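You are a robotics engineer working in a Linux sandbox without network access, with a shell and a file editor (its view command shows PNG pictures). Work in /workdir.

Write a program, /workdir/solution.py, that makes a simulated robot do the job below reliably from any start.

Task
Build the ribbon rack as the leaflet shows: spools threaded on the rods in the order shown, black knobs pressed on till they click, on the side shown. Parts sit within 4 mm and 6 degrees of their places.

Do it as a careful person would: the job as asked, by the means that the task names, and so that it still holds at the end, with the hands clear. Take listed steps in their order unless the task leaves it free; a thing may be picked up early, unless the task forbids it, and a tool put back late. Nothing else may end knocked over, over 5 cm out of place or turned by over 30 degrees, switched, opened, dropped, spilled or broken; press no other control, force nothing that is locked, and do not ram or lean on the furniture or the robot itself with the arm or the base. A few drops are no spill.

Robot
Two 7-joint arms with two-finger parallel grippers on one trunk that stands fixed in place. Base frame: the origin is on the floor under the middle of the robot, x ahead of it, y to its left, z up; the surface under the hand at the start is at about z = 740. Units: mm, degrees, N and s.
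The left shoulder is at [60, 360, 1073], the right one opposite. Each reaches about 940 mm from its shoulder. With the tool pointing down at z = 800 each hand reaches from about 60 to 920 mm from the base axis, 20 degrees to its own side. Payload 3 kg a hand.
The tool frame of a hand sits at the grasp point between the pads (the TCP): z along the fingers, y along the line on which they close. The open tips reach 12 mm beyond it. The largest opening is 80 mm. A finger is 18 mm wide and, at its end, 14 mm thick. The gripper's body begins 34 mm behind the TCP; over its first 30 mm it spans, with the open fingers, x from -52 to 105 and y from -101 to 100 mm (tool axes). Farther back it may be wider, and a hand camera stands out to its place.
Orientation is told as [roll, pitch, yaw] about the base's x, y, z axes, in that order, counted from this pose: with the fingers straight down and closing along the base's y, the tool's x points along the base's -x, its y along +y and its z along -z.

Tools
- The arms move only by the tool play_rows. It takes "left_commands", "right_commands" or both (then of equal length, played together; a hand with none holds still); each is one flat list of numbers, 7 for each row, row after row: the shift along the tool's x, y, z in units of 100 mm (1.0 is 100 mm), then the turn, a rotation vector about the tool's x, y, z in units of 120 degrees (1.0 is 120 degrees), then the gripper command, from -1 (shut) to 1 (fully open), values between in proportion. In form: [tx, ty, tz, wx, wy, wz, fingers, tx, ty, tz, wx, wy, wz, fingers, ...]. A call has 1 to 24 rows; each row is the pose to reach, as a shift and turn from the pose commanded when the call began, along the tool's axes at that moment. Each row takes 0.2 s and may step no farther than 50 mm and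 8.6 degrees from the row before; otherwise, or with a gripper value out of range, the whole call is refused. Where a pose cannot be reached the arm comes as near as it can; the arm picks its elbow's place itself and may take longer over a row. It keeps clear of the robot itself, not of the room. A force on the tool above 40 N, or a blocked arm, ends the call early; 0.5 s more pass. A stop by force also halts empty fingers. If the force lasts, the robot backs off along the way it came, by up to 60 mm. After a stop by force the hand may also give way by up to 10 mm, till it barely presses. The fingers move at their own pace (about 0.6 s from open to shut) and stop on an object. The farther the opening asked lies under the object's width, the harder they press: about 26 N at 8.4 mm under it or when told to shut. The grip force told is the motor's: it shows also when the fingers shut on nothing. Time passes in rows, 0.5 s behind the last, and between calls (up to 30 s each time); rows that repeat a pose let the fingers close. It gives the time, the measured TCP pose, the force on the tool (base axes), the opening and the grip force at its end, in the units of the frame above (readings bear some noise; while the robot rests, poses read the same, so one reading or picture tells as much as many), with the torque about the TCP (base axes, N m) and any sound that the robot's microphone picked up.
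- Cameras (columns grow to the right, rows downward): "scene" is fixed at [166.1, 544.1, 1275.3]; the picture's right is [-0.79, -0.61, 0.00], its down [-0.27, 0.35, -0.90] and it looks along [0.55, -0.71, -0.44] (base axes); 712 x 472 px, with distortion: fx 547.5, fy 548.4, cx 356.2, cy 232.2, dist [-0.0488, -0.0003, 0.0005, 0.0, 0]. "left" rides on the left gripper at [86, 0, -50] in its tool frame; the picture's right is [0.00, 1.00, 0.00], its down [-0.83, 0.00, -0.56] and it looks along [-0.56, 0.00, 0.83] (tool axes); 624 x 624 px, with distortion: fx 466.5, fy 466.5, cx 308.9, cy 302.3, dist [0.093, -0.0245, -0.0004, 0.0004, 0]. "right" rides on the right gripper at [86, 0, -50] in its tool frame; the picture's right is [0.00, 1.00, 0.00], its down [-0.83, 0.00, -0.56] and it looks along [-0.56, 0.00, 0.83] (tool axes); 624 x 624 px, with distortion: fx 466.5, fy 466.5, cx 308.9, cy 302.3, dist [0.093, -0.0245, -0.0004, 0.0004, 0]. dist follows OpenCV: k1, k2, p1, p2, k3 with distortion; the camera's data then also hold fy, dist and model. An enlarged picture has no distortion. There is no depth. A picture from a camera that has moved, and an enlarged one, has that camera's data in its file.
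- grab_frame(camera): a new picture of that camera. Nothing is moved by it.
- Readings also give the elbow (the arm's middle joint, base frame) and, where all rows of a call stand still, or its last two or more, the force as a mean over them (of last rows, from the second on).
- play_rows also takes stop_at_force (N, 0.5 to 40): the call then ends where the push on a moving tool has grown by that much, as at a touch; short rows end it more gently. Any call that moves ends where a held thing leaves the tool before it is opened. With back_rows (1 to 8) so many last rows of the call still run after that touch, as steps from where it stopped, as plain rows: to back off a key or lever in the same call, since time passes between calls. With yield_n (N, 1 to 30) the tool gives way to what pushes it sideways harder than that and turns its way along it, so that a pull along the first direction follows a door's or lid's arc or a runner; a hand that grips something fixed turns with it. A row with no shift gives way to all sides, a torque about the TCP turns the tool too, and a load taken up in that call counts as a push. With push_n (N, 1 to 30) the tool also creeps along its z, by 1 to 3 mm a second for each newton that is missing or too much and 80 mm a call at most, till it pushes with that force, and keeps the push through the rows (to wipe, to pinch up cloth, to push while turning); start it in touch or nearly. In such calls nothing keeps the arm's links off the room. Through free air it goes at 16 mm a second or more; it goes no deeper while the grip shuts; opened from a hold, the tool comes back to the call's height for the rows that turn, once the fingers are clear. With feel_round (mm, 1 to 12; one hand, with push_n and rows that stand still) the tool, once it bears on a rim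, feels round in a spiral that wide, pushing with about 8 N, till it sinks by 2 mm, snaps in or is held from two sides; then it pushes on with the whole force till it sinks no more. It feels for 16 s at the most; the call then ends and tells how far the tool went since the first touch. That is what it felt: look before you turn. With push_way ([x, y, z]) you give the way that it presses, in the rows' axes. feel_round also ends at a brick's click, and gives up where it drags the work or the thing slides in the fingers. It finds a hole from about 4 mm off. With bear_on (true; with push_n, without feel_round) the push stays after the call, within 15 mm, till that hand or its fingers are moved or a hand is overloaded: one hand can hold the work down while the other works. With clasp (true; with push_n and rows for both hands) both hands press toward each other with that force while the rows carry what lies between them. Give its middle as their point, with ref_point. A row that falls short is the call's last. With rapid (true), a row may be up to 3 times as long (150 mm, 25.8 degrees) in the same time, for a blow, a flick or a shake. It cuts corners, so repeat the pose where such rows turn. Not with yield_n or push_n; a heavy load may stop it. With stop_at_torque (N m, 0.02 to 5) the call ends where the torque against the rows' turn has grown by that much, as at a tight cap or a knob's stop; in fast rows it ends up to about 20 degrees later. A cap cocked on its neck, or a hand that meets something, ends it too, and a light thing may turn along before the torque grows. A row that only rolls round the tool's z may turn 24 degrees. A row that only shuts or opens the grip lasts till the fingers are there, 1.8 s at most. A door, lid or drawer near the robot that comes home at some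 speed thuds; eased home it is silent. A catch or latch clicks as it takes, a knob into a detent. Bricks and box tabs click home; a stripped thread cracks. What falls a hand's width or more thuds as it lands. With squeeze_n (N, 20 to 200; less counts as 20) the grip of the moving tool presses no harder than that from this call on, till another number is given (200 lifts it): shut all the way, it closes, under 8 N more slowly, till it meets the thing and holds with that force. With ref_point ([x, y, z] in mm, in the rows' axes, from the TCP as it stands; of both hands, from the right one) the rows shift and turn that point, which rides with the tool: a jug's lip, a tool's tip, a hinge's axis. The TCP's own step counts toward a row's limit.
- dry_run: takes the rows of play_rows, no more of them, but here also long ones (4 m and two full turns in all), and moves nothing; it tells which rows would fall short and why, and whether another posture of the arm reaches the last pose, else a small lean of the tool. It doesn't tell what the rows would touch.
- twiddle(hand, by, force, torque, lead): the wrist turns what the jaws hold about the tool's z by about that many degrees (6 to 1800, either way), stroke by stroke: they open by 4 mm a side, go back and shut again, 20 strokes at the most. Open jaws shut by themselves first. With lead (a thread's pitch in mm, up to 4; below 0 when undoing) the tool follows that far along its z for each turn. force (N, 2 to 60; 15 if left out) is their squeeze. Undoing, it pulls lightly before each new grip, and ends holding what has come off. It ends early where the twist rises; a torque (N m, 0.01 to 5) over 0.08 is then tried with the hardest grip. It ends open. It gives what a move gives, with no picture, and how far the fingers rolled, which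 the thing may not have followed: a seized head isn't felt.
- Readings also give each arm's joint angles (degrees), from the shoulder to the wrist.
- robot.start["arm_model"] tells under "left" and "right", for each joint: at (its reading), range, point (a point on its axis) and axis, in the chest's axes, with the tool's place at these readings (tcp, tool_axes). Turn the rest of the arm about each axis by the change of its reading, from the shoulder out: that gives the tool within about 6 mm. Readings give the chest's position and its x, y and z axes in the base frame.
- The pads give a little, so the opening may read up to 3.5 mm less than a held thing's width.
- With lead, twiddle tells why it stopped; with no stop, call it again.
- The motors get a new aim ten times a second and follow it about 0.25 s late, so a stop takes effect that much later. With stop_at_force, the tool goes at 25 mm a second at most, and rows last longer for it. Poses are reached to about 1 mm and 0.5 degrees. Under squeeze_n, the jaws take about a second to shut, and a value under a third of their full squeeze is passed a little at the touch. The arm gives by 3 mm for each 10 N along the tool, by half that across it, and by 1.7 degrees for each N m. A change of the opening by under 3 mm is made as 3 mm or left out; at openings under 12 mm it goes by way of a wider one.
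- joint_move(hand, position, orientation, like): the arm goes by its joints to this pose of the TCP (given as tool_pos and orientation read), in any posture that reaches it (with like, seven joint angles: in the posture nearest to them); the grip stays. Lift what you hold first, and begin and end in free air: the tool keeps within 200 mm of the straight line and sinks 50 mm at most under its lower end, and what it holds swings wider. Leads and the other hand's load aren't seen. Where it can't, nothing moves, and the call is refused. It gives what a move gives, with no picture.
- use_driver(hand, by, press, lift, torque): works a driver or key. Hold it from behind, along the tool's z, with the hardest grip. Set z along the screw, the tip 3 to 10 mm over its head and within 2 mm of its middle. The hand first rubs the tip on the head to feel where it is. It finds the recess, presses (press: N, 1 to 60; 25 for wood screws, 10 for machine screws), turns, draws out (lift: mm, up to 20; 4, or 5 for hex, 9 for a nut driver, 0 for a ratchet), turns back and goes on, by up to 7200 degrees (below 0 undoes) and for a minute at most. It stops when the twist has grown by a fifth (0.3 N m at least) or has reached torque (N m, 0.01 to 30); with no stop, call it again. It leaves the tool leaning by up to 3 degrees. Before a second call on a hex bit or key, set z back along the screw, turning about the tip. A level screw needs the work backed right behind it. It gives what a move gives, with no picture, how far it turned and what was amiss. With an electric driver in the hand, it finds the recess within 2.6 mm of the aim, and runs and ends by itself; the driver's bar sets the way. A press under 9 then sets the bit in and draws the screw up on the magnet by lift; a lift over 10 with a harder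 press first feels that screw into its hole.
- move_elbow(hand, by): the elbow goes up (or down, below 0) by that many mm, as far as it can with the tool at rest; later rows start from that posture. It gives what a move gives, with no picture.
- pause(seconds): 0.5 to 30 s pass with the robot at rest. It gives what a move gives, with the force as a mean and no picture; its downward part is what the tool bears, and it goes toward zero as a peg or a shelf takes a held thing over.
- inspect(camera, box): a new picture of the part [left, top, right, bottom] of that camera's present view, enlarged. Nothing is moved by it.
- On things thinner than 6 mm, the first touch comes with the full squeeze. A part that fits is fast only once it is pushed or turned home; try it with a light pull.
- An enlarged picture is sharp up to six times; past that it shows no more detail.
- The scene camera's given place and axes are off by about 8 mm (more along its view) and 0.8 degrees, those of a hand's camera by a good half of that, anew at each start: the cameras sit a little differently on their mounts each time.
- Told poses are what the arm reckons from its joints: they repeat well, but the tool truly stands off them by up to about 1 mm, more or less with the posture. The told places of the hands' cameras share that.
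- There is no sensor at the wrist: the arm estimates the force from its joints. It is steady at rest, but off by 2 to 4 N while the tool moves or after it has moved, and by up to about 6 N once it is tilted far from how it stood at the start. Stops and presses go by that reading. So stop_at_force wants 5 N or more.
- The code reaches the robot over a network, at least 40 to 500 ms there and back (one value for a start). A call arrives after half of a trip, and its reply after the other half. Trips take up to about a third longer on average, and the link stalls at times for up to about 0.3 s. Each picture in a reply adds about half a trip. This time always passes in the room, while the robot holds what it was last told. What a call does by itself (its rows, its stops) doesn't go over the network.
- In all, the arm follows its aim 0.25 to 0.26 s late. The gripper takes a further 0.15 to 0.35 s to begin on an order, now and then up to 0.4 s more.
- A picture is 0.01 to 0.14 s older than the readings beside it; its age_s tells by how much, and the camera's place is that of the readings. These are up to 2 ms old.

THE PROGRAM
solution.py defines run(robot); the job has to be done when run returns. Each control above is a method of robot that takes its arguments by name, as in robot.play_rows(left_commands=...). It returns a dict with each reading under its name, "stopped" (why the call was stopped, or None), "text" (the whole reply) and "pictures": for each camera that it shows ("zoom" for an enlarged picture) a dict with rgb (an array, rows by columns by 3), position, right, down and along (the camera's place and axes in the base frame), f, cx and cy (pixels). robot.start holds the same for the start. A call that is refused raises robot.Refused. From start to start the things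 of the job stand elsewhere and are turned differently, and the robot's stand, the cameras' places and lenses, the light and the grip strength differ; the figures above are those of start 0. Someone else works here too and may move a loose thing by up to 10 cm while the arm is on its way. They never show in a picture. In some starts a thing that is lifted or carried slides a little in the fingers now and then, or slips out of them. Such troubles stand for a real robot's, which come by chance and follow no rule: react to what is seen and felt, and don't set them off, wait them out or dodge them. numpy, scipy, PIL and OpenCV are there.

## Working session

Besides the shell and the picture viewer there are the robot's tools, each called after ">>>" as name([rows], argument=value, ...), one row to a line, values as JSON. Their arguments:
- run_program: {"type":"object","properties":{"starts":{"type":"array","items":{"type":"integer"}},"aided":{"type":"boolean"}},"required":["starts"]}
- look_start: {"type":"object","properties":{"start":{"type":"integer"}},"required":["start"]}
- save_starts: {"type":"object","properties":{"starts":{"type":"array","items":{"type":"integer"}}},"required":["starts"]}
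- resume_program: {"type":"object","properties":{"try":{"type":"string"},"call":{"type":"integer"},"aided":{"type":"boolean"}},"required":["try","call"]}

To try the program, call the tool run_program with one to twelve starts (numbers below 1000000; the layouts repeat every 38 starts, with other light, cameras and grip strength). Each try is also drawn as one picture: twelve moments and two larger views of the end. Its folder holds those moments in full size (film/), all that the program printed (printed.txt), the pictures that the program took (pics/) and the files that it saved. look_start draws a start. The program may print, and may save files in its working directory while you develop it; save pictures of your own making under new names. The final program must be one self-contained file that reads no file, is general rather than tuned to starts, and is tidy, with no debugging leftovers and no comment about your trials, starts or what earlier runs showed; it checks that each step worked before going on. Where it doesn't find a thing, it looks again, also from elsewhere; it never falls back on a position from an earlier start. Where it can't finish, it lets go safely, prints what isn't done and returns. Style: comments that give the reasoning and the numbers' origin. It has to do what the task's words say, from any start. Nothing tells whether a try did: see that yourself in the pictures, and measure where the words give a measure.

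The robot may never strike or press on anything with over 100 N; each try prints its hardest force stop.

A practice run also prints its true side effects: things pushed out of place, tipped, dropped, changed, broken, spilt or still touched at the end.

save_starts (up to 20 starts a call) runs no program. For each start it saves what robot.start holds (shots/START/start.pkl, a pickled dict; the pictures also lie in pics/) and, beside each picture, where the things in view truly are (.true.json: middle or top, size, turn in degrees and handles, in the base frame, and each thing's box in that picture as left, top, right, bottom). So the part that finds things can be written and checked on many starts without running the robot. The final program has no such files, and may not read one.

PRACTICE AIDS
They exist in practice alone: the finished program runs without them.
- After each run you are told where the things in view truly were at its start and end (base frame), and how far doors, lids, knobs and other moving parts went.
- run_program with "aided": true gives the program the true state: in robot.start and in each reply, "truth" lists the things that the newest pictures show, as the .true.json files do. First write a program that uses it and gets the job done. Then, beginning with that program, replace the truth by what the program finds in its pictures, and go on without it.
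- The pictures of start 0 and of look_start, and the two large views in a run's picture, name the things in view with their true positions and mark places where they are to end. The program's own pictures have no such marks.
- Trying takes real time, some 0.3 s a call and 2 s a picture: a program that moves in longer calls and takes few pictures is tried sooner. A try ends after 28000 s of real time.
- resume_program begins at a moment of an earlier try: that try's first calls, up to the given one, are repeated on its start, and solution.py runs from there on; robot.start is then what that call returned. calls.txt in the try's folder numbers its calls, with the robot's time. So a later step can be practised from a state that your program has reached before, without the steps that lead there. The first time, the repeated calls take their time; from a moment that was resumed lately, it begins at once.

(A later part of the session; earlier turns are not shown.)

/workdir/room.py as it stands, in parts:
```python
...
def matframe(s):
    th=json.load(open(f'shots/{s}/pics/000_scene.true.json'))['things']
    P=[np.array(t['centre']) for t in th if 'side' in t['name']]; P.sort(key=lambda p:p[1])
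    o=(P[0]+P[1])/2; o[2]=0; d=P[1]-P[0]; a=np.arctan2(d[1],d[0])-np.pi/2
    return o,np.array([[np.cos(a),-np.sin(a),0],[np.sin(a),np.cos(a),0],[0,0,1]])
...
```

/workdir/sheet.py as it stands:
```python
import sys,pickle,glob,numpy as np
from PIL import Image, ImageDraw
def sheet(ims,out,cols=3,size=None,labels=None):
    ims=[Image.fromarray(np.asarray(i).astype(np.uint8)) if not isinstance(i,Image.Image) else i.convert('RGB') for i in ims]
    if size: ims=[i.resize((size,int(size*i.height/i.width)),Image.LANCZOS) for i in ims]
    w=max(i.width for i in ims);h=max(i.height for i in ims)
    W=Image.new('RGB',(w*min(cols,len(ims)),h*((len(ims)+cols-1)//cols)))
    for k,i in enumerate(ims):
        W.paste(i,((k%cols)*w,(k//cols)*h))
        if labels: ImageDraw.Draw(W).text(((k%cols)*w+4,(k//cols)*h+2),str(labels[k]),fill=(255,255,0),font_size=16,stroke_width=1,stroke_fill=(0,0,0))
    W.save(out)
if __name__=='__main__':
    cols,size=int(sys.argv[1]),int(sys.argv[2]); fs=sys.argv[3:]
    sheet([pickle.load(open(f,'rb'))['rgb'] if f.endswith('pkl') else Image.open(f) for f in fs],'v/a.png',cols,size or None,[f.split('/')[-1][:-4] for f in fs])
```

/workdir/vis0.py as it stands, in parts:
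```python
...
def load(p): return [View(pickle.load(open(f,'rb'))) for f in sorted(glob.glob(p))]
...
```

View /workdir/v/a.png

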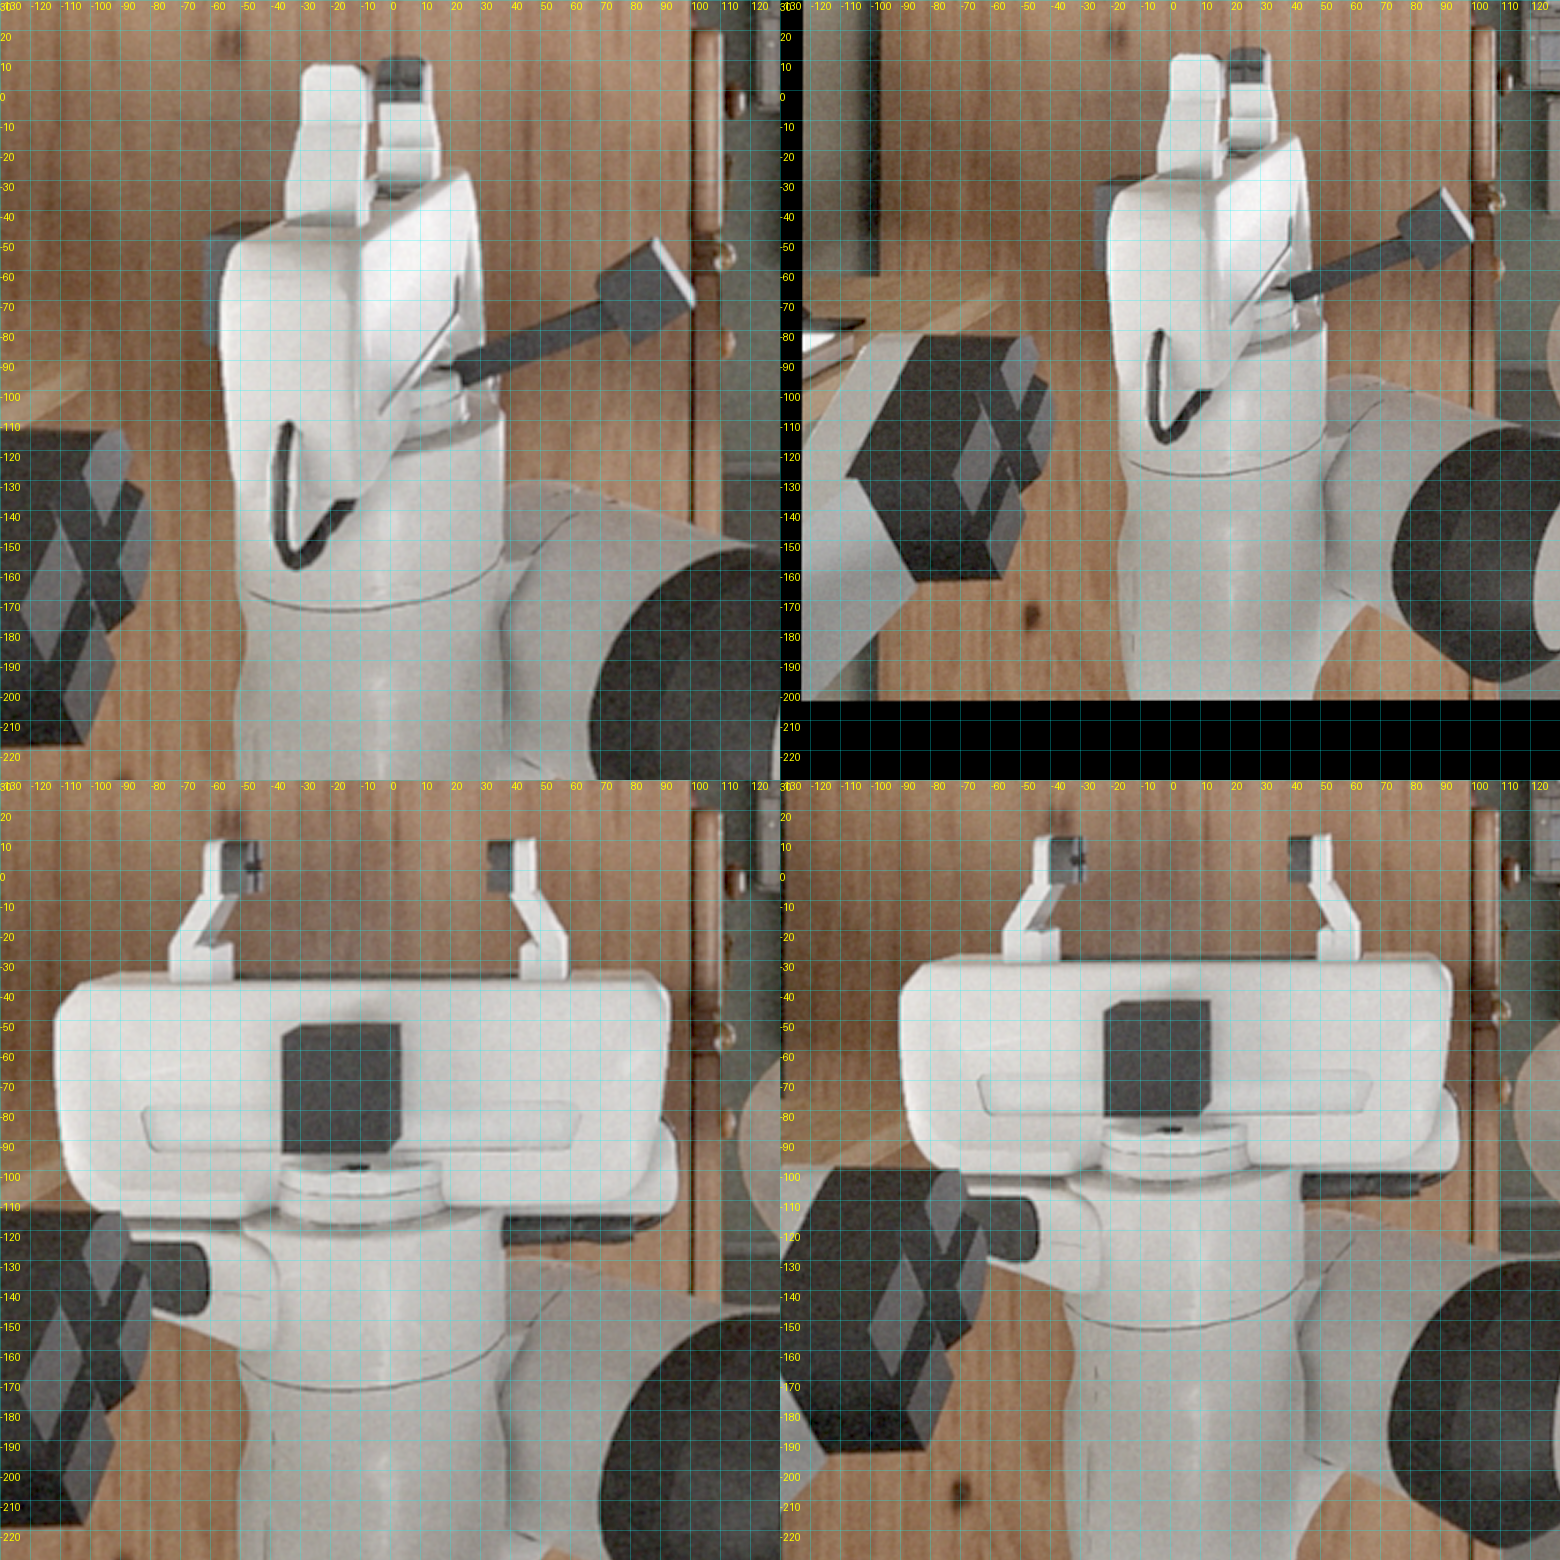

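```bash
cd /workdir
mkdir -p src; cat > src/p1_geometry.py <<'E'
"""Builds the ribbon rack of the leaflet with two arms and their hand cameras.

The leaflet's steps: 1 the base, 2 two sides into its slots, 3 two cross rails
into the sides' seats, 4 the upper rod, 5 the lower rod.  Each rod is threaded
where it stands in its holder, closed with a black knob, and laid in the notches
with the knob on the right, seen from the rack's low end.

Every step goes the same way: find the part by fitting its edges to a picture,
choose a grip that the arm can make at both ends of the way without touching
anything, look at how the part lies in the fingers, set it in by feel, and look
at the result.  Units are mm, degrees and N; a pose is a 4 x 4 matrix.
"""
import itertools

import cv2
import numpy as np
from scipy.optimize import least_squares
from scipy.spatial import ConvexHull
from scipy.spatial.transform import Rotation


class Trouble(Exception):
    """An attempt went wrong; the caller may look again and retry."""


# --------------------------------------------------------------------------
# Poses and convex solids
# --------------------------------------------------------------------------

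X_AXIS, Y_AXIS, Z_AXIS = np.eye(3)
FINGERS_DOWN = np.diag([-1.0, 1.0, -1.0, 1.0])      # the tool at orientation [0, 0, 0]


def unit(v):
    return v / (np.linalg.norm(v, axis=-1, keepdims=True) + 1e-12)


def shift(x=0.0, y=0.0, z=0.0):
    T = np.eye(4)
    T[:3, 3] = x, y, z
    return T


def axis_rotation(axis, angle):
    """Rotation matrices about the x, y or z axis (0, 1, 2), for one angle or many (radians)."""
    i, j = (axis + 1) % 3, (axis + 2) % 3
    R = np.zeros(np.shape(angle) + (3, 3))
    R[..., axis, axis] = 1
    R[..., i, i] = R[..., j, j] = np.cos(angle)
    R[..., j, i] = np.sin(angle)
    R[..., i, j] = -R[..., j, i]
    return R


def pose(R, p=(0, 0, 0)):
    T = shift(*p)
    T[:3, :3] = R
    return T


def turn(axis, degrees):
    return pose(axis_rotation('xyz'.index(axis), np.radians(degrees)))


def twist(six):
    """The pose made of a shift and a rotation vector in degrees."""
    return pose(Rotation.from_rotvec(six[3:6], degrees=True).as_matrix(), six[:3])


def untwist(T):
    return np.r_[T[:3, 3], Rotation.from_matrix(T[:3, :3]).as_rotvec(degrees=True)]


def inv(T):
    return pose(T[:3, :3].T, -T[:3, 3] @ T[:3, :3])


def carry(T, points):
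    return np.asarray(points, float) @ T[:3, :3].T + T[:3, 3]


def raised(T, height):
    return shift(z=height) @ T


def heading(v):
    return np.degrees(np.arctan2(v[1], v[0]))


def angle_between(a, b):
    return np.degrees(np.arccos(np.clip(unit(a) @ unit(b), -1, 1)))


def wrap(degrees, period=360):
    return (degrees + period / 2) % period - period / 2


def flat_pose(x, y, z, yaw):
    return shift(x, y, z) @ turn('z', yaw)


def axis_pose(p, axis):
    """A pose at p whose z is the given axis and whose x is level."""
    z = unit(np.asarray(axis, float))
    x = unit(np.cross(Z_AXIS, z)) if abs(z[2]) < 0.9999 else unit(X_AXIS - z[0] * z)
    return pose(np.c_[x, np.cross(z, x), z], p)


def hand_pose(p, yaw, lean=0.0):
    """Fingers down at p, the camera behind them as seen along yaw.

    A positive lean swings the fingers forward, which lowers the camera.
    """
    return flat_pose(*p, yaw) @ turn('y', -lean) @ FINGERS_DOWN


def box(xs, ys, zs):
    return np.array(list(itertools.product(xs, ys, zs)), float)


def ring(radius, z, count=16):
    a = np.arange(count) * 2 * np.pi / count
    return np.c_[radius * np.cos(a), radius * np.sin(a), np.full(count, float(z))]


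def lathe(*profile):
    return np.vstack([ring(r, z) for r, z in profile])


class Solid:
    """The convex hull of some points, kept as the planes that bound it."""

    def __init__(self, corners):
        hull = ConvexHull(corners)
        self.corners, self.faces = np.asarray(corners, float), hull.simplices
        planes = np.unique(hull.equations.round(5) + 0.0, axis=0)
        self.normals, self.offsets = planes[:, :3], planes[:, 3]
        self.middle = (self.corners.min(0) + self.corners.max(0)) / 2
        self.radius = np.linalg.norm(self.corners - self.middle, axis=1).max()

    def distance(self, points):
        """How far the points lie outside; near an edge this errs on the small side."""
        return (self.normals @ points.T + self.offsets[:, None]).max(0)

    def blocks(self, eye, points, grow=0.0):
        """Which of the lines from the eye to the points pass through the solid."""
        start = self.normals @ eye + self.offsets - grow
        rate = (points - eye) @ self.normals.T + 1e-9
        at = -start / rate
        enter = np.where(rate < 0, at, 0).max(1)
        leave = np.where(rate > 0, at, 1).min(1)
        return np.maximum(enter, 0) < np.minimum(leave, 1)

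    def skin(self, spacing):
        """Points that cover the surface about so far apart."""
        found = [self.corners]
        for a, b, c in self.corners[self.faces]:
            n = int(2 * max(map(np.linalg.norm, (a - b, b - c, c - a))) / spacing) + 1
            i, j = np.triu_indices(n + 1)
            found.append(a + np.outer(i, b - a) / n + np.outer(j - i, c - a) / n)
        found = np.vstack(found)
        first = np.unique(np.round(found / spacing), axis=0, return_index=True)[1]
        return np.vstack([self.corners, found[first]])


E
cat > src/p2_kit.py <<'E'
# --------------------------------------------------------------------------
# The kit and the room.  All sizes were measured in enlarged pictures.
# --------------------------------------------------------------------------

BENCH_Z, MAT_Z = 740.0, 749.0
# The mat's frame: its origin lies on the mat midway between the sides' stands,
# x points to the back wall, y to the left.
MAT_X, MAT_Y = (-236.0, 100.0), (-375.0, 375.0)
BENCH_FRONT = -285.0
STANDS = (138.0, -138.0)                       # y of the stands that hold the sides
HOLDERS = ((-180.0, 110.0), (-180.0, -110.0))  # the blocks in which the rods stand

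# The base's frame, which is the rack's: x toward the tall end, y to the left.
SLOT_Y, SLOT_FLOOR, BASE_TOP = 62.0, 6.0, 18.0
# A side's upper outline as (x, height over its foot).  The rail seats are 13 wide
# and 8 deep; the rods' notches are U-shaped and widen at the mouth.
SIDE_OUTLINE = [(-90, 45), (-82.5, 45), (-82.5, 37), (-69.5, 37), (-69.5, 45), (-62, 45),
                (-49, 66), (-41, 66), (-37.5, 61), (-37.5, 49), (-34.5, 44), (-25.5, 44),
                (-22.5, 49), (-22.5, 61), (-19, 66), (-8, 70), (9, 111), (19, 111),
                (22.5, 106), (22.5, 94), (25.5, 89), (34.5, 89), (37.5, 94), (37.5, 106),
                (41, 111), (51, 113), (62, 125), (69.5, 125), (69.5, 117), (82.5, 117),
                (82.5, 125), (90, 125)]
# Where a rail's underside and a rod's axis come to lie, as (x, z) in the rack's frame.
# A rail's own notches are 6 deep.
RAIL_PLACES = {'front': (-76.0, SLOT_FLOOR + 37 - 6), 'rear': (76.0, SLOT_FLOOR + 117 - 6)}
ROD_PLACES = {'upper': (30.0, SLOT_FLOOR + 95), 'lower': (-30.0, SLOT_FLOOR + 50)}
# The leaflet's order, from the rod's wooden head to the black knob.
SPOOL_ORDER = {'upper': ('blue', 'purple', 'pink', 'white', 'black'),
               'lower': ('red', 'orange', 'yellow', 'green', 'teal')}

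# Turned parts as (radius, z).  A knob is shaped like the rod's own head; z runs from
# its closed end to the flange with the socket.
KNOB_PROFILE = [(0, 0), (9, 0), (12, 2.5), (12, 12.5), (7, 14.5), (7, 28.5), (11, 30.5),
                (11, 32), (0, 32)]
ROD_PROFILE = KNOB_PROFILE[:-1] + [(5, 32), (5, 144.5), (3.5, 146), (0, 146)]
KNOB_LENGTH, ROD_LENGTH = 32.0, 146.0
LOADED_LENGTH = 167.0          # knob home: the two necks then lie as far apart as the slots
SPOOL_RADIUS, SPOOL_HEIGHT = 28.0, 20.0
SPOOL_RINGS = (6.1, 11.1, 22.8, 28.0)   # hole, card, coloured label, card


def side_slab(x0, x1, *tops):
    """A convex piece of a side between x0 and x1 under the given upper corners."""
    return [(x, y, z) for x, z in ((x0, 0), (x1, 0), *tops) for y in (-6, 6)]


SOLIDS = {kind: [Solid(corners) for corners in pieces] for kind, pieces in {
    'base': [box((-102, 102), (-85, 85), (0, BASE_TOP))],
    'side': [side_slab(-90, -62, (-90, 45), (-62, 45)),
             side_slab(-62, -8, (-62, 45), (-49, 66), (-8, 70)),
             side_slab(-8, 51, (-8, 70), (9, 111), (51, 113)),
             side_slab(51, 90, (51, 113), (62, 125), (90, 125))],
    'rail': [box((-80, 80), (-6, 6), (0, 20))],
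    'spool': [lathe((SPOOL_RADIUS, -10), (SPOOL_RADIUS, 10))],
    'knob': [lathe(*KNOB_PROFILE[1:5]), lathe(*KNOB_PROFILE[4:6]), lathe(*KNOB_PROFILE[5:8])],
    'rod': [lathe(*ROD_PROFILE[1:5]), lathe(*ROD_PROFILE[4:6]), lathe(*ROD_PROFILE[5:8]),
            lathe(*ROD_PROFILE[8:11])],
    'loaded rod': [lathe((12, 0), (12, LOADED_LENGTH)),
                   lathe((SPOOL_RADIUS + 1, 32), (SPOOL_RADIUS + 1, 135))],
    'stand': [box((-102, 102), (-18, 18), (0, 12))],
    'holder': [box((-24, 24), (-24, 24), (0, 9))],
    'mat': [box(MAT_X, MAT_Y, (-30, 0))],
    'room': [box((-900, 300), (-900, 900), (-60, BENCH_Z - MAT_Z)),      # bench
             box((102, 300), (-475, 475), (76, 106)),                    # the leaflet's ledge
             [(x, y, z) for x, z in ((118, 100), (190, 390), (300, 390), (300, 100))
              for y in (-475, 475)],                                     # leaflets
             box((195, 300), (-600, 600), (-60, 900)),                   # back wall
             box((0, 300), (-600, 600), (515, 900)),                     # shelf with its lamp
             box((-340, 300), (-900, -565), (-60, 1200)),                # cabinet
             box((-340, 300), (565, 900), (-60, 1200))],                 # left wall
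    'cloths': [box((-230, 70), (-560, -392), (-20, 35)), box((-120, 70), (395, 560), (-20, 35))],
}.items()}
SKINS = {kind: np.vstack([solid.skin(6) for solid in SOLIDS[kind]])
         for kind in ('side', 'rail', 'spool', 'knob', 'loaded rod')}


class Thing:
    """Something whose shape is known, with its pose as last seen."""

    def __init__(self, kind, at, name=None):
        self.kind, self.at, self.name = kind, at, name or kind
        self.fitted = False      # True once it is built in

    @property
    def solids(self):
        return SOLIDS[self.kind]

    @property
    def middle(self):
        corners = np.vstack([solid.corners for solid in self.solids])
        return carry(self.at, (corners.min(0) + corners.max(0)) / 2)


def clearance(points, radii, things, enough=40.0):
    """The smallest gap between some balls (radius 0 for points) and the things."""
    middle = (points.min(0) + points.max(0)) / 2
    spread = np.linalg.norm(points.max(0) - middle) + np.max(radii)
    gap = enough
    for thing in things:
        back, local = inv(thing.at), None
        centre = carry(back, middle)
        for solid in thing.solids:
            if (solid.normals @ centre + solid.offsets).max() - spread < gap:
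                local = carry(back, points) if local is None else local
                gap = min(gap, (solid.distance(local) - radii).min())
    return gap


E
cat > src/p3_arm.py <<'E'
# --------------------------------------------------------------------------
# An arm: its shape, its postures and its moves
# --------------------------------------------------------------------------

# The links with all joints at zero, as arm_model gives them: shoulder to elbow,
# elbow to wrist, wrist to TCP.  The joints turn about z, y, z, y, z, y, z.
UPPER_ARM = np.array([82.5, 0, 316])
FOREARM = np.array([-82.5, 0, 384])
WRIST_TO_TCP = np.array([-88.0, 0, 207])
LEAST_ELBOW_BEND = 38      # at 27 degrees the arm is stretched and loses a direction
LIMIT_MARGIN = 4

# The hand in the tool's frame, from the robot's description and pictures of the hand.
FINGER = [Solid(box((-9, 9), (0, 14), (-7, 12))),
          Solid(np.vstack([box((-9, 9), (4, 14), (-7,)), box((-11, 11), (4, 26), (-24, -34))]))]
FINGER_SKIN = np.vstack([solid.skin(4) for solid in FINGER])
HAND_SKIN = np.vstack([Solid(corners).skin(8) for corners in (
    np.vstack([box((-21, 21), (-101, 101), (-34,)), box((-32, 32), (-103, 103), (-80, -126))]),
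    box((-52, -20), (-19, 19), (-41, -84)),
    [(x, y, z) for x, z in ((106, -50), (92, -44), (73, -62), (86, -84), (108, -70), (25, -104),
                            (25, -86)) for y in (-18, 18)])])
# The camera in the tool's frame: x to the picture's right, y down, z along its view.
CAMERA = shift(86, 0, -50) @ turn('y', -34.2) @ turn('z', 90)
OPEN = 80.0


def finger_skin(gap):
    right = FINGER_SKIN + [0, gap / 2, 0]
    return np.vstack([right, right * [1, -1, 1]])


def hand_clearance(tool, gap, things):
    return min(clearance(carry(tool, skin), 0, things) for skin in (finger_skin(gap), HAND_SKIN))


class Arm:
    def __init__(self, robot, side):
        self.robot, self.side = robot, side
        model = robot.start['arm_model'][side]
        self.shoulder = np.add(robot.start['chest position'], model['point'][0])
        self.limits = np.array(model['range'])
        sign = np.sign(model['axis'][0][2])      # the left arm's z joints count the other way
        self.signs = np.array([sign, 1, sign, 1, sign, 1, sign])
        self.reading = robot.start
        self.asked_gap = OPEN
        self.held = None             # the thing in the fingers
        self.in_hand = None          # its pose in the tool's frame
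        self.mount = np.zeros(6)     # how the camera truly sits against its told place
        self.offset = np.zeros(3)    # what has to be added to the told TCP position

    # ---- readings

    @property
    def tool(self):
        R = Rotation.from_euler('xyz', self.reading[self.side + '_orientation'], degrees=True)
        return pose(R.as_matrix(), self.reading[self.side + '_tool_pos'] + self.offset) @ FINGERS_DOWN

    @property
    def joints(self):
        return np.array(self.reading[self.side + '_joint angles'])

    @property
    def gap(self):
        return self.reading[self.side + '_finger_gap']

    @property
    def force(self):
        return np.array(self.reading[self.side + '_force'])

    # ---- kinematics

    def links(self, joints):
        """The tool's pose, and each joint's frame and a point on its axis."""
        frames, R = [], np.eye(3)
        for i, angle in enumerate(np.radians(joints * self.signs)):
            R = R @ axis_rotation(1 if i % 2 else 2, angle)
            frames.append(R)
        elbow = self.shoulder + frames[2] @ UPPER_ARM
        wrist = elbow + frames[3] @ FOREARM
        tcp = wrist + frames[5] @ WRIST_TO_TCP
        return pose(R, tcp), frames, np.array([self.shoulder] * 3 + [elbow, wrist, wrist, tcp])

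    def balls(self, joints):
        """The tool's pose, and balls (centres, radii) that cover the arm up to the hand."""
        tool, frames, points = self.links(joints)
        elbow, wrist = points[3], points[4]
        # The forearm's last third is a plate beside the wrist; a grip stands off the flange.
        parts = [(elbow, frames[3], [(0, 0, 0, 80), (-82, 0, 60, 65), (-82, 0, 140, 62)]),
                 (wrist, frames[4], [(0, 20, -180, 62), (0, 65, -120, 52), (0, 75, -60, 52),
                                     (0, 75, 0, 55), (0, 0, 0, 60)]),
                 (tool[:3, 3], tool[:3, :3], [(0, 0, -140, 50), (0, 0, -180, 50), (0, 0, -220, 54),
                                              (0, 0, -245, 50), (0, -65, -135, 32)])]
        centres = np.vstack([p + np.array(balls)[:, :3] @ R.T for p, R, balls in parts])
        return tool, centres, np.concatenate([np.array(balls)[:, 3] for _, _, balls in parts])

    def within_limits(self, joints):
        return ((joints > self.limits[:, 0] + LIMIT_MARGIN).all(-1)
                & (joints < self.limits[:, 1] - LIMIT_MARGIN).all(-1)
                & (joints[..., 3] > LEAST_ELBOW_BEND))

    def awkwardness(self, joints):
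        """Low for an upright elbow, far from the joints' ends and from singular postures."""
        def short(value, wanted):
            return np.clip(1 - value / wanted, 0, None) ** 2
        room = np.minimum(joints - self.limits[:, 0], self.limits[:, 1] - joints)
        return (4 * short(room, 25).sum(-1) + 4 * short(joints[..., 3] - 27, 35)
                + 4 * short(np.abs(joints[..., 5]), 30)
                + (joints[..., 2] / 70) ** 2 + (joints[..., 4] / 160) ** 2)

    def postures(self, tool):
        """All postures that reach the pose, the least awkward first.

        With the last joint fixed the wrist's place is known, which gives the elbow's bend;
        the other joints follow in closed form, in two ways each for wrist and shoulder.
        """
        q7 = np.radians(np.arange(*self.limits[6], 1.5)) * self.signs[6]
        R6 = tool[:3, :3] @ axis_rotation(2, -q7)
        reach = tool[:3, 3] - R6 @ WRIST_TO_TCP - self.shoulder
        upper, fore = np.linalg.norm(UPPER_ARM), np.linalg.norm(FOREARM)
        straight = np.radians(angle_between(UPPER_ARM, FOREARM))
        with np.errstate(invalid='ignore'):
            q4 = straight + np.arccos(((reach ** 2).sum(1) - upper ** 2 - fore ** 2) / (2 * upper * fore))
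            in4 = axis_rotation(1, -q4) @ UPPER_ARM + FOREARM
            in6 = np.einsum('nji,nj->ni', R6, reach)
            first = np.arcsin(-in6[:, 1] / in4[:, 0])
        found = []
        for q5, flip in itertools.product((first, np.pi - first), (1, -1)):
            q6 = np.arctan2(in4[:, 0] * np.cos(q5), in4[:, 2]) - np.arctan2(in6[:, 0], in6[:, 2])
            R3 = R6 @ axis_rotation(1, -q6) @ axis_rotation(2, -q5) @ axis_rotation(1, -q4)
            q1 = np.arctan2(flip * R3[:, 1, 2], flip * R3[:, 0, 2])
            q2 = flip * np.arccos(np.clip(R3[:, 2, 2], -1, 1))
            q3 = np.arctan2(flip * R3[:, 2, 1], -flip * R3[:, 2, 0])
            found.append(np.c_[wrap(np.degrees(np.c_[q1, q2, q3, q4, q5, q6])), np.degrees(q7)])
        found = np.vstack(found) * self.signs
        found = found[self.within_limits(found)]
        return found[np.argsort(self.awkwardness(found))]

    def follow(self, joints, goal):
        """The posture in which straight rows from these joints arrive, or None.

        The robot's own solver moves the joints about as little as it can, and so does this.
        """
        for _ in range(40):
            tool, frames, points = self.links(joints)
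            error = untwist(inv(tool) @ goal)
            size = max(np.linalg.norm(error[:3]) / 30, np.linalg.norm(error[3:]) / 8)
            if size < 0.005:
                return joints if self.within_limits(joints) else None
            axes = np.array([R[:, 1 if i % 2 else 2] for i, R in enumerate(frames)])
            axes *= self.signs[:, None]
            rates = np.c_[np.radians(np.cross(axes, tool[:3, 3] - points)) @ tool[:3, :3],
                          axes @ tool[:3, :3]]
            step = np.linalg.lstsq(rates.T, error / max(size, 1), rcond=None)[0]
            joints = joints + step / max(np.abs(step).max() / 10, 1)
        return None

    # ---- moves

    def play(self, goal, step=45.0, gap=None, rest=0, **options):
        """Straight rows to a pose.  Returns why the robot stopped early, or None."""
        self.asked_gap = self.asked_gap if gap is None else float(np.clip(gap, 0, OPEN))
        while True:
            way = untwist(inv(self.tool) @ goal)
            count = int(max(np.linalg.norm(way[:3]) / step, np.linalg.norm(way[3:]) / 8)) + 1
            now = min(count, 24 - rest)
            parts = list(range(1, now + 1)) + [now] * rest
            rows = [[*(way[:3] * k / count / 100), *(way[3:] * k / count / 120),
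                     2 * self.asked_gap / OPEN - 1] for k in parts]
            before = self.tool
            self.reading = self.robot.play_rows(
                **{self.side + '_commands': np.ravel(rows).tolist()}, **options)
            log('  rows', self.side, self.tool[:3, 3].round(1), 'err', untwist(inv(goal) @ self.tool).round(1), 'F', self.force, 'gap', self.gap, self.joints.round().astype(int), options or '', extras(self.reading))  #DBG
            if self.reading['stopped'] or now == count:
                return self.reading['stopped']
            if np.abs(untwist(inv(before) @ self.tool)).max() < 1:
                return 'out of reach'

    def glide(self, goal, **options):
        """A straight move that is meant to touch nothing."""
        stopped = self.play(goal, **options)
        if stopped or np.linalg.norm(self.tool[:3, 3] - goal[:3, 3]) > 5:
            raise Trouble(f'the {self.side} hand did not get through: {stopped or "out of reach"}')

    def settle(self, goal, within=0.35):
        """Glide to a pose, and once more by what the friction in the joints has left over."""
        self.glide(goal, step=25, rest=1)
        error = untwist(inv(goal) @ self.tool)
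        if np.linalg.norm(error[:3]) > within or np.linalg.norm(error[3:]) > 0.7 * within:
            self.glide(goal, rest=1)

    def set_fingers(self, gap):
        """Only the fingers move; such a row lasts till they are there."""
        self.asked_gap = float(np.clip(gap, 0, OPEN))
        self.reading = self.robot.play_rows(
            **{self.side + '_commands': [0.0] * 6 + [2 * self.asked_gap / OPEN - 1]})
        log('  fingers', self.side, gap, '->', self.gap, 'grip', self.reading[self.side + '_grasp_force'], 'F', self.force, extras(self.reading))  #DBG

    def swing(self, joints):
        """A move by the joints to a posture."""
        tool = self.links(joints)[0]
        R = Rotation.from_matrix((tool @ FINGERS_DOWN)[:3, :3])
        try:
            self.reading = self.robot.joint_move(
                hand=self.side, position=(tool[:3, 3] - self.offset).tolist(),
                orientation=R.as_euler('xyz', degrees=True).tolist(), like=joints.tolist())
        except self.robot.Refused as refusal:
            raise Trouble(f'the {self.side} arm cannot go there: {refusal}') from None
        log('  swing', self.side, self.tool[:3, 3].round(1), 'err', untwist(inv(tool) @ self.tool).round(1), 'gap', self.gap, self.joints.round().astype(int), 'dq', np.abs(self.joints - joints).max().round(1), 't', self.reading['t'], extras(self.reading))  #DBG
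        if self.reading['stopped']:
            raise Trouble(f'the {self.side} arm was stopped: {self.reading["stopped"]}')


E
cat > src/dev.py <<'E'
import pickle as _pk, os as _os, time as _time
np.set_printoptions(precision=2, suppress=True, linewidth=200)
_LOG = [None]
def log(*a):
    if _LOG[0] is None: _LOG[0] = open('log.txt', 'a', buffering=1) if 'runs' in _os.getcwd() else False
    print(*a, file=_LOG[0] or None)
def extras(r):
    ex = {k: v for k, v in r.items() if not k.startswith(('left_', 'right_', 'chest', 'left joints', 'right joints')) and k not in ('t', 'text', 'truth', 'pictures') and v is not None}
    return ex or ''
E
cat > build.py <<'E'
import sys,glob,re
mode=sys.argv[1] if len(sys.argv)>1 else 'dev'
src=''.join(open(f).read() for f in sorted(glob.glob('/workdir/src/p*.py')))
dev=src+'\n'+open('/workdir/src/dev.py').read()
open('/workdir/lib.py','w').write(dev)
if mode=='final':
    out=''.join(l for l in src.splitlines(True) if not l.rstrip().endswith('#DBG')).rstrip()+'\n'
elif mode=='lib': sys.exit()
else: out=dev+''.join('\n'+open(f).read() for f in sys.argv[2:])
open('/workdir/solution.py','w').write(out)
E
python3 build.py lib; python3 - <<'E'
import time; t=time.time()
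from lib import *; print(time.time()-t,len(HAND_SKIN),len(FINGER_SKIN),{k:len(v) for k,v in SKINS.items()})
import pickle,types
from sheet import sheet
from room import matframe
ims=[]
for s in (1,7,13,29,4,12):
    st=pickle.load(open(f'shots/{s}/start.pkl','rb')); rb=types.SimpleNamespace(start=st); c=st['pictures']['scene']
    K=np.array([[c['f'],0,c['cx']],[0,c['fy'],c['cy']],[0,0,1]]); im=cv2.undistort(c['rgb'],K,c['dist']); R=np.array([c['right'],c['down'],c['along']]).T
    for side in('left','right'):
        a=Arm(rb,side); T,C,r=a.balls(a.joints); t=time.time(); Q=a.postures(a.tool); t=time.time()-t
        if s==1: print(untwist(inv(a.tool)@T),len(Q),Q[0],a.joints,t,max(np.abs(untwist(inv(a.tool)@a.links(q)[0])).max() for q in Q), a.follow(a.joints,raised(T,-200)))
        for p,rr in zip(C,r):
            q=(p-c['position'])@R
            if q[2]>100: cv2.circle(im,tuple((K@q/q[2])[:2].astype(int)),int(rr*c['f']/q[2]),(0,255,0),1)
    o,M=matframe(s)
    for sol in SOLIDS['cloths']:
        q=(carry(pose(M,o+[0,0,749]),sol.corners)-c['position'])@R; u=((q/q[:,2:])@K.T)[:,:2].astype(int)
        for i,j in itertools.combinations(range(8),2):
            if (sol.corners[i]!=sol.corners[j]).sum()==1: cv2.line(im,tuple(u[i]),tuple(u[j]),(255,0,255),1)
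    ims.append(im)
sheet(ims,'v/a.png',2)
E
```

```text
0.556708574295044 1572 307 {'side': 1292, 'rail': 282, 'spool': 330, 'knob': 257, 'loaded rod': 1372}
[-0.13  0.   -0.05 -0.05  0.01 -0.01] 134 [ 21.53 -17.18  -1.28 136.36  -0.39  60.91  20.5 ] [ 12.  -17.3   7.7 136.3   2.6  61.   18.1] 0.001331329345703125 4.320099833421409e-12 [ 11.43   4.24   8.56 147.28  -1.33  28.65  21.15]
[-0.46  0.18 -0.5   0.   -0.1  -0.07] 130 [ -6.69  -3.27  12.82 133.15   0.95  50.04   5.5 ] [  3.2  -3.2   3.  133.1   0.2  50.    6. ] 0.0007984638214111328 3.922195901395753e-12 [  3.69  21.7    2.22 136.57  -2.26  21.66   7.78]
```

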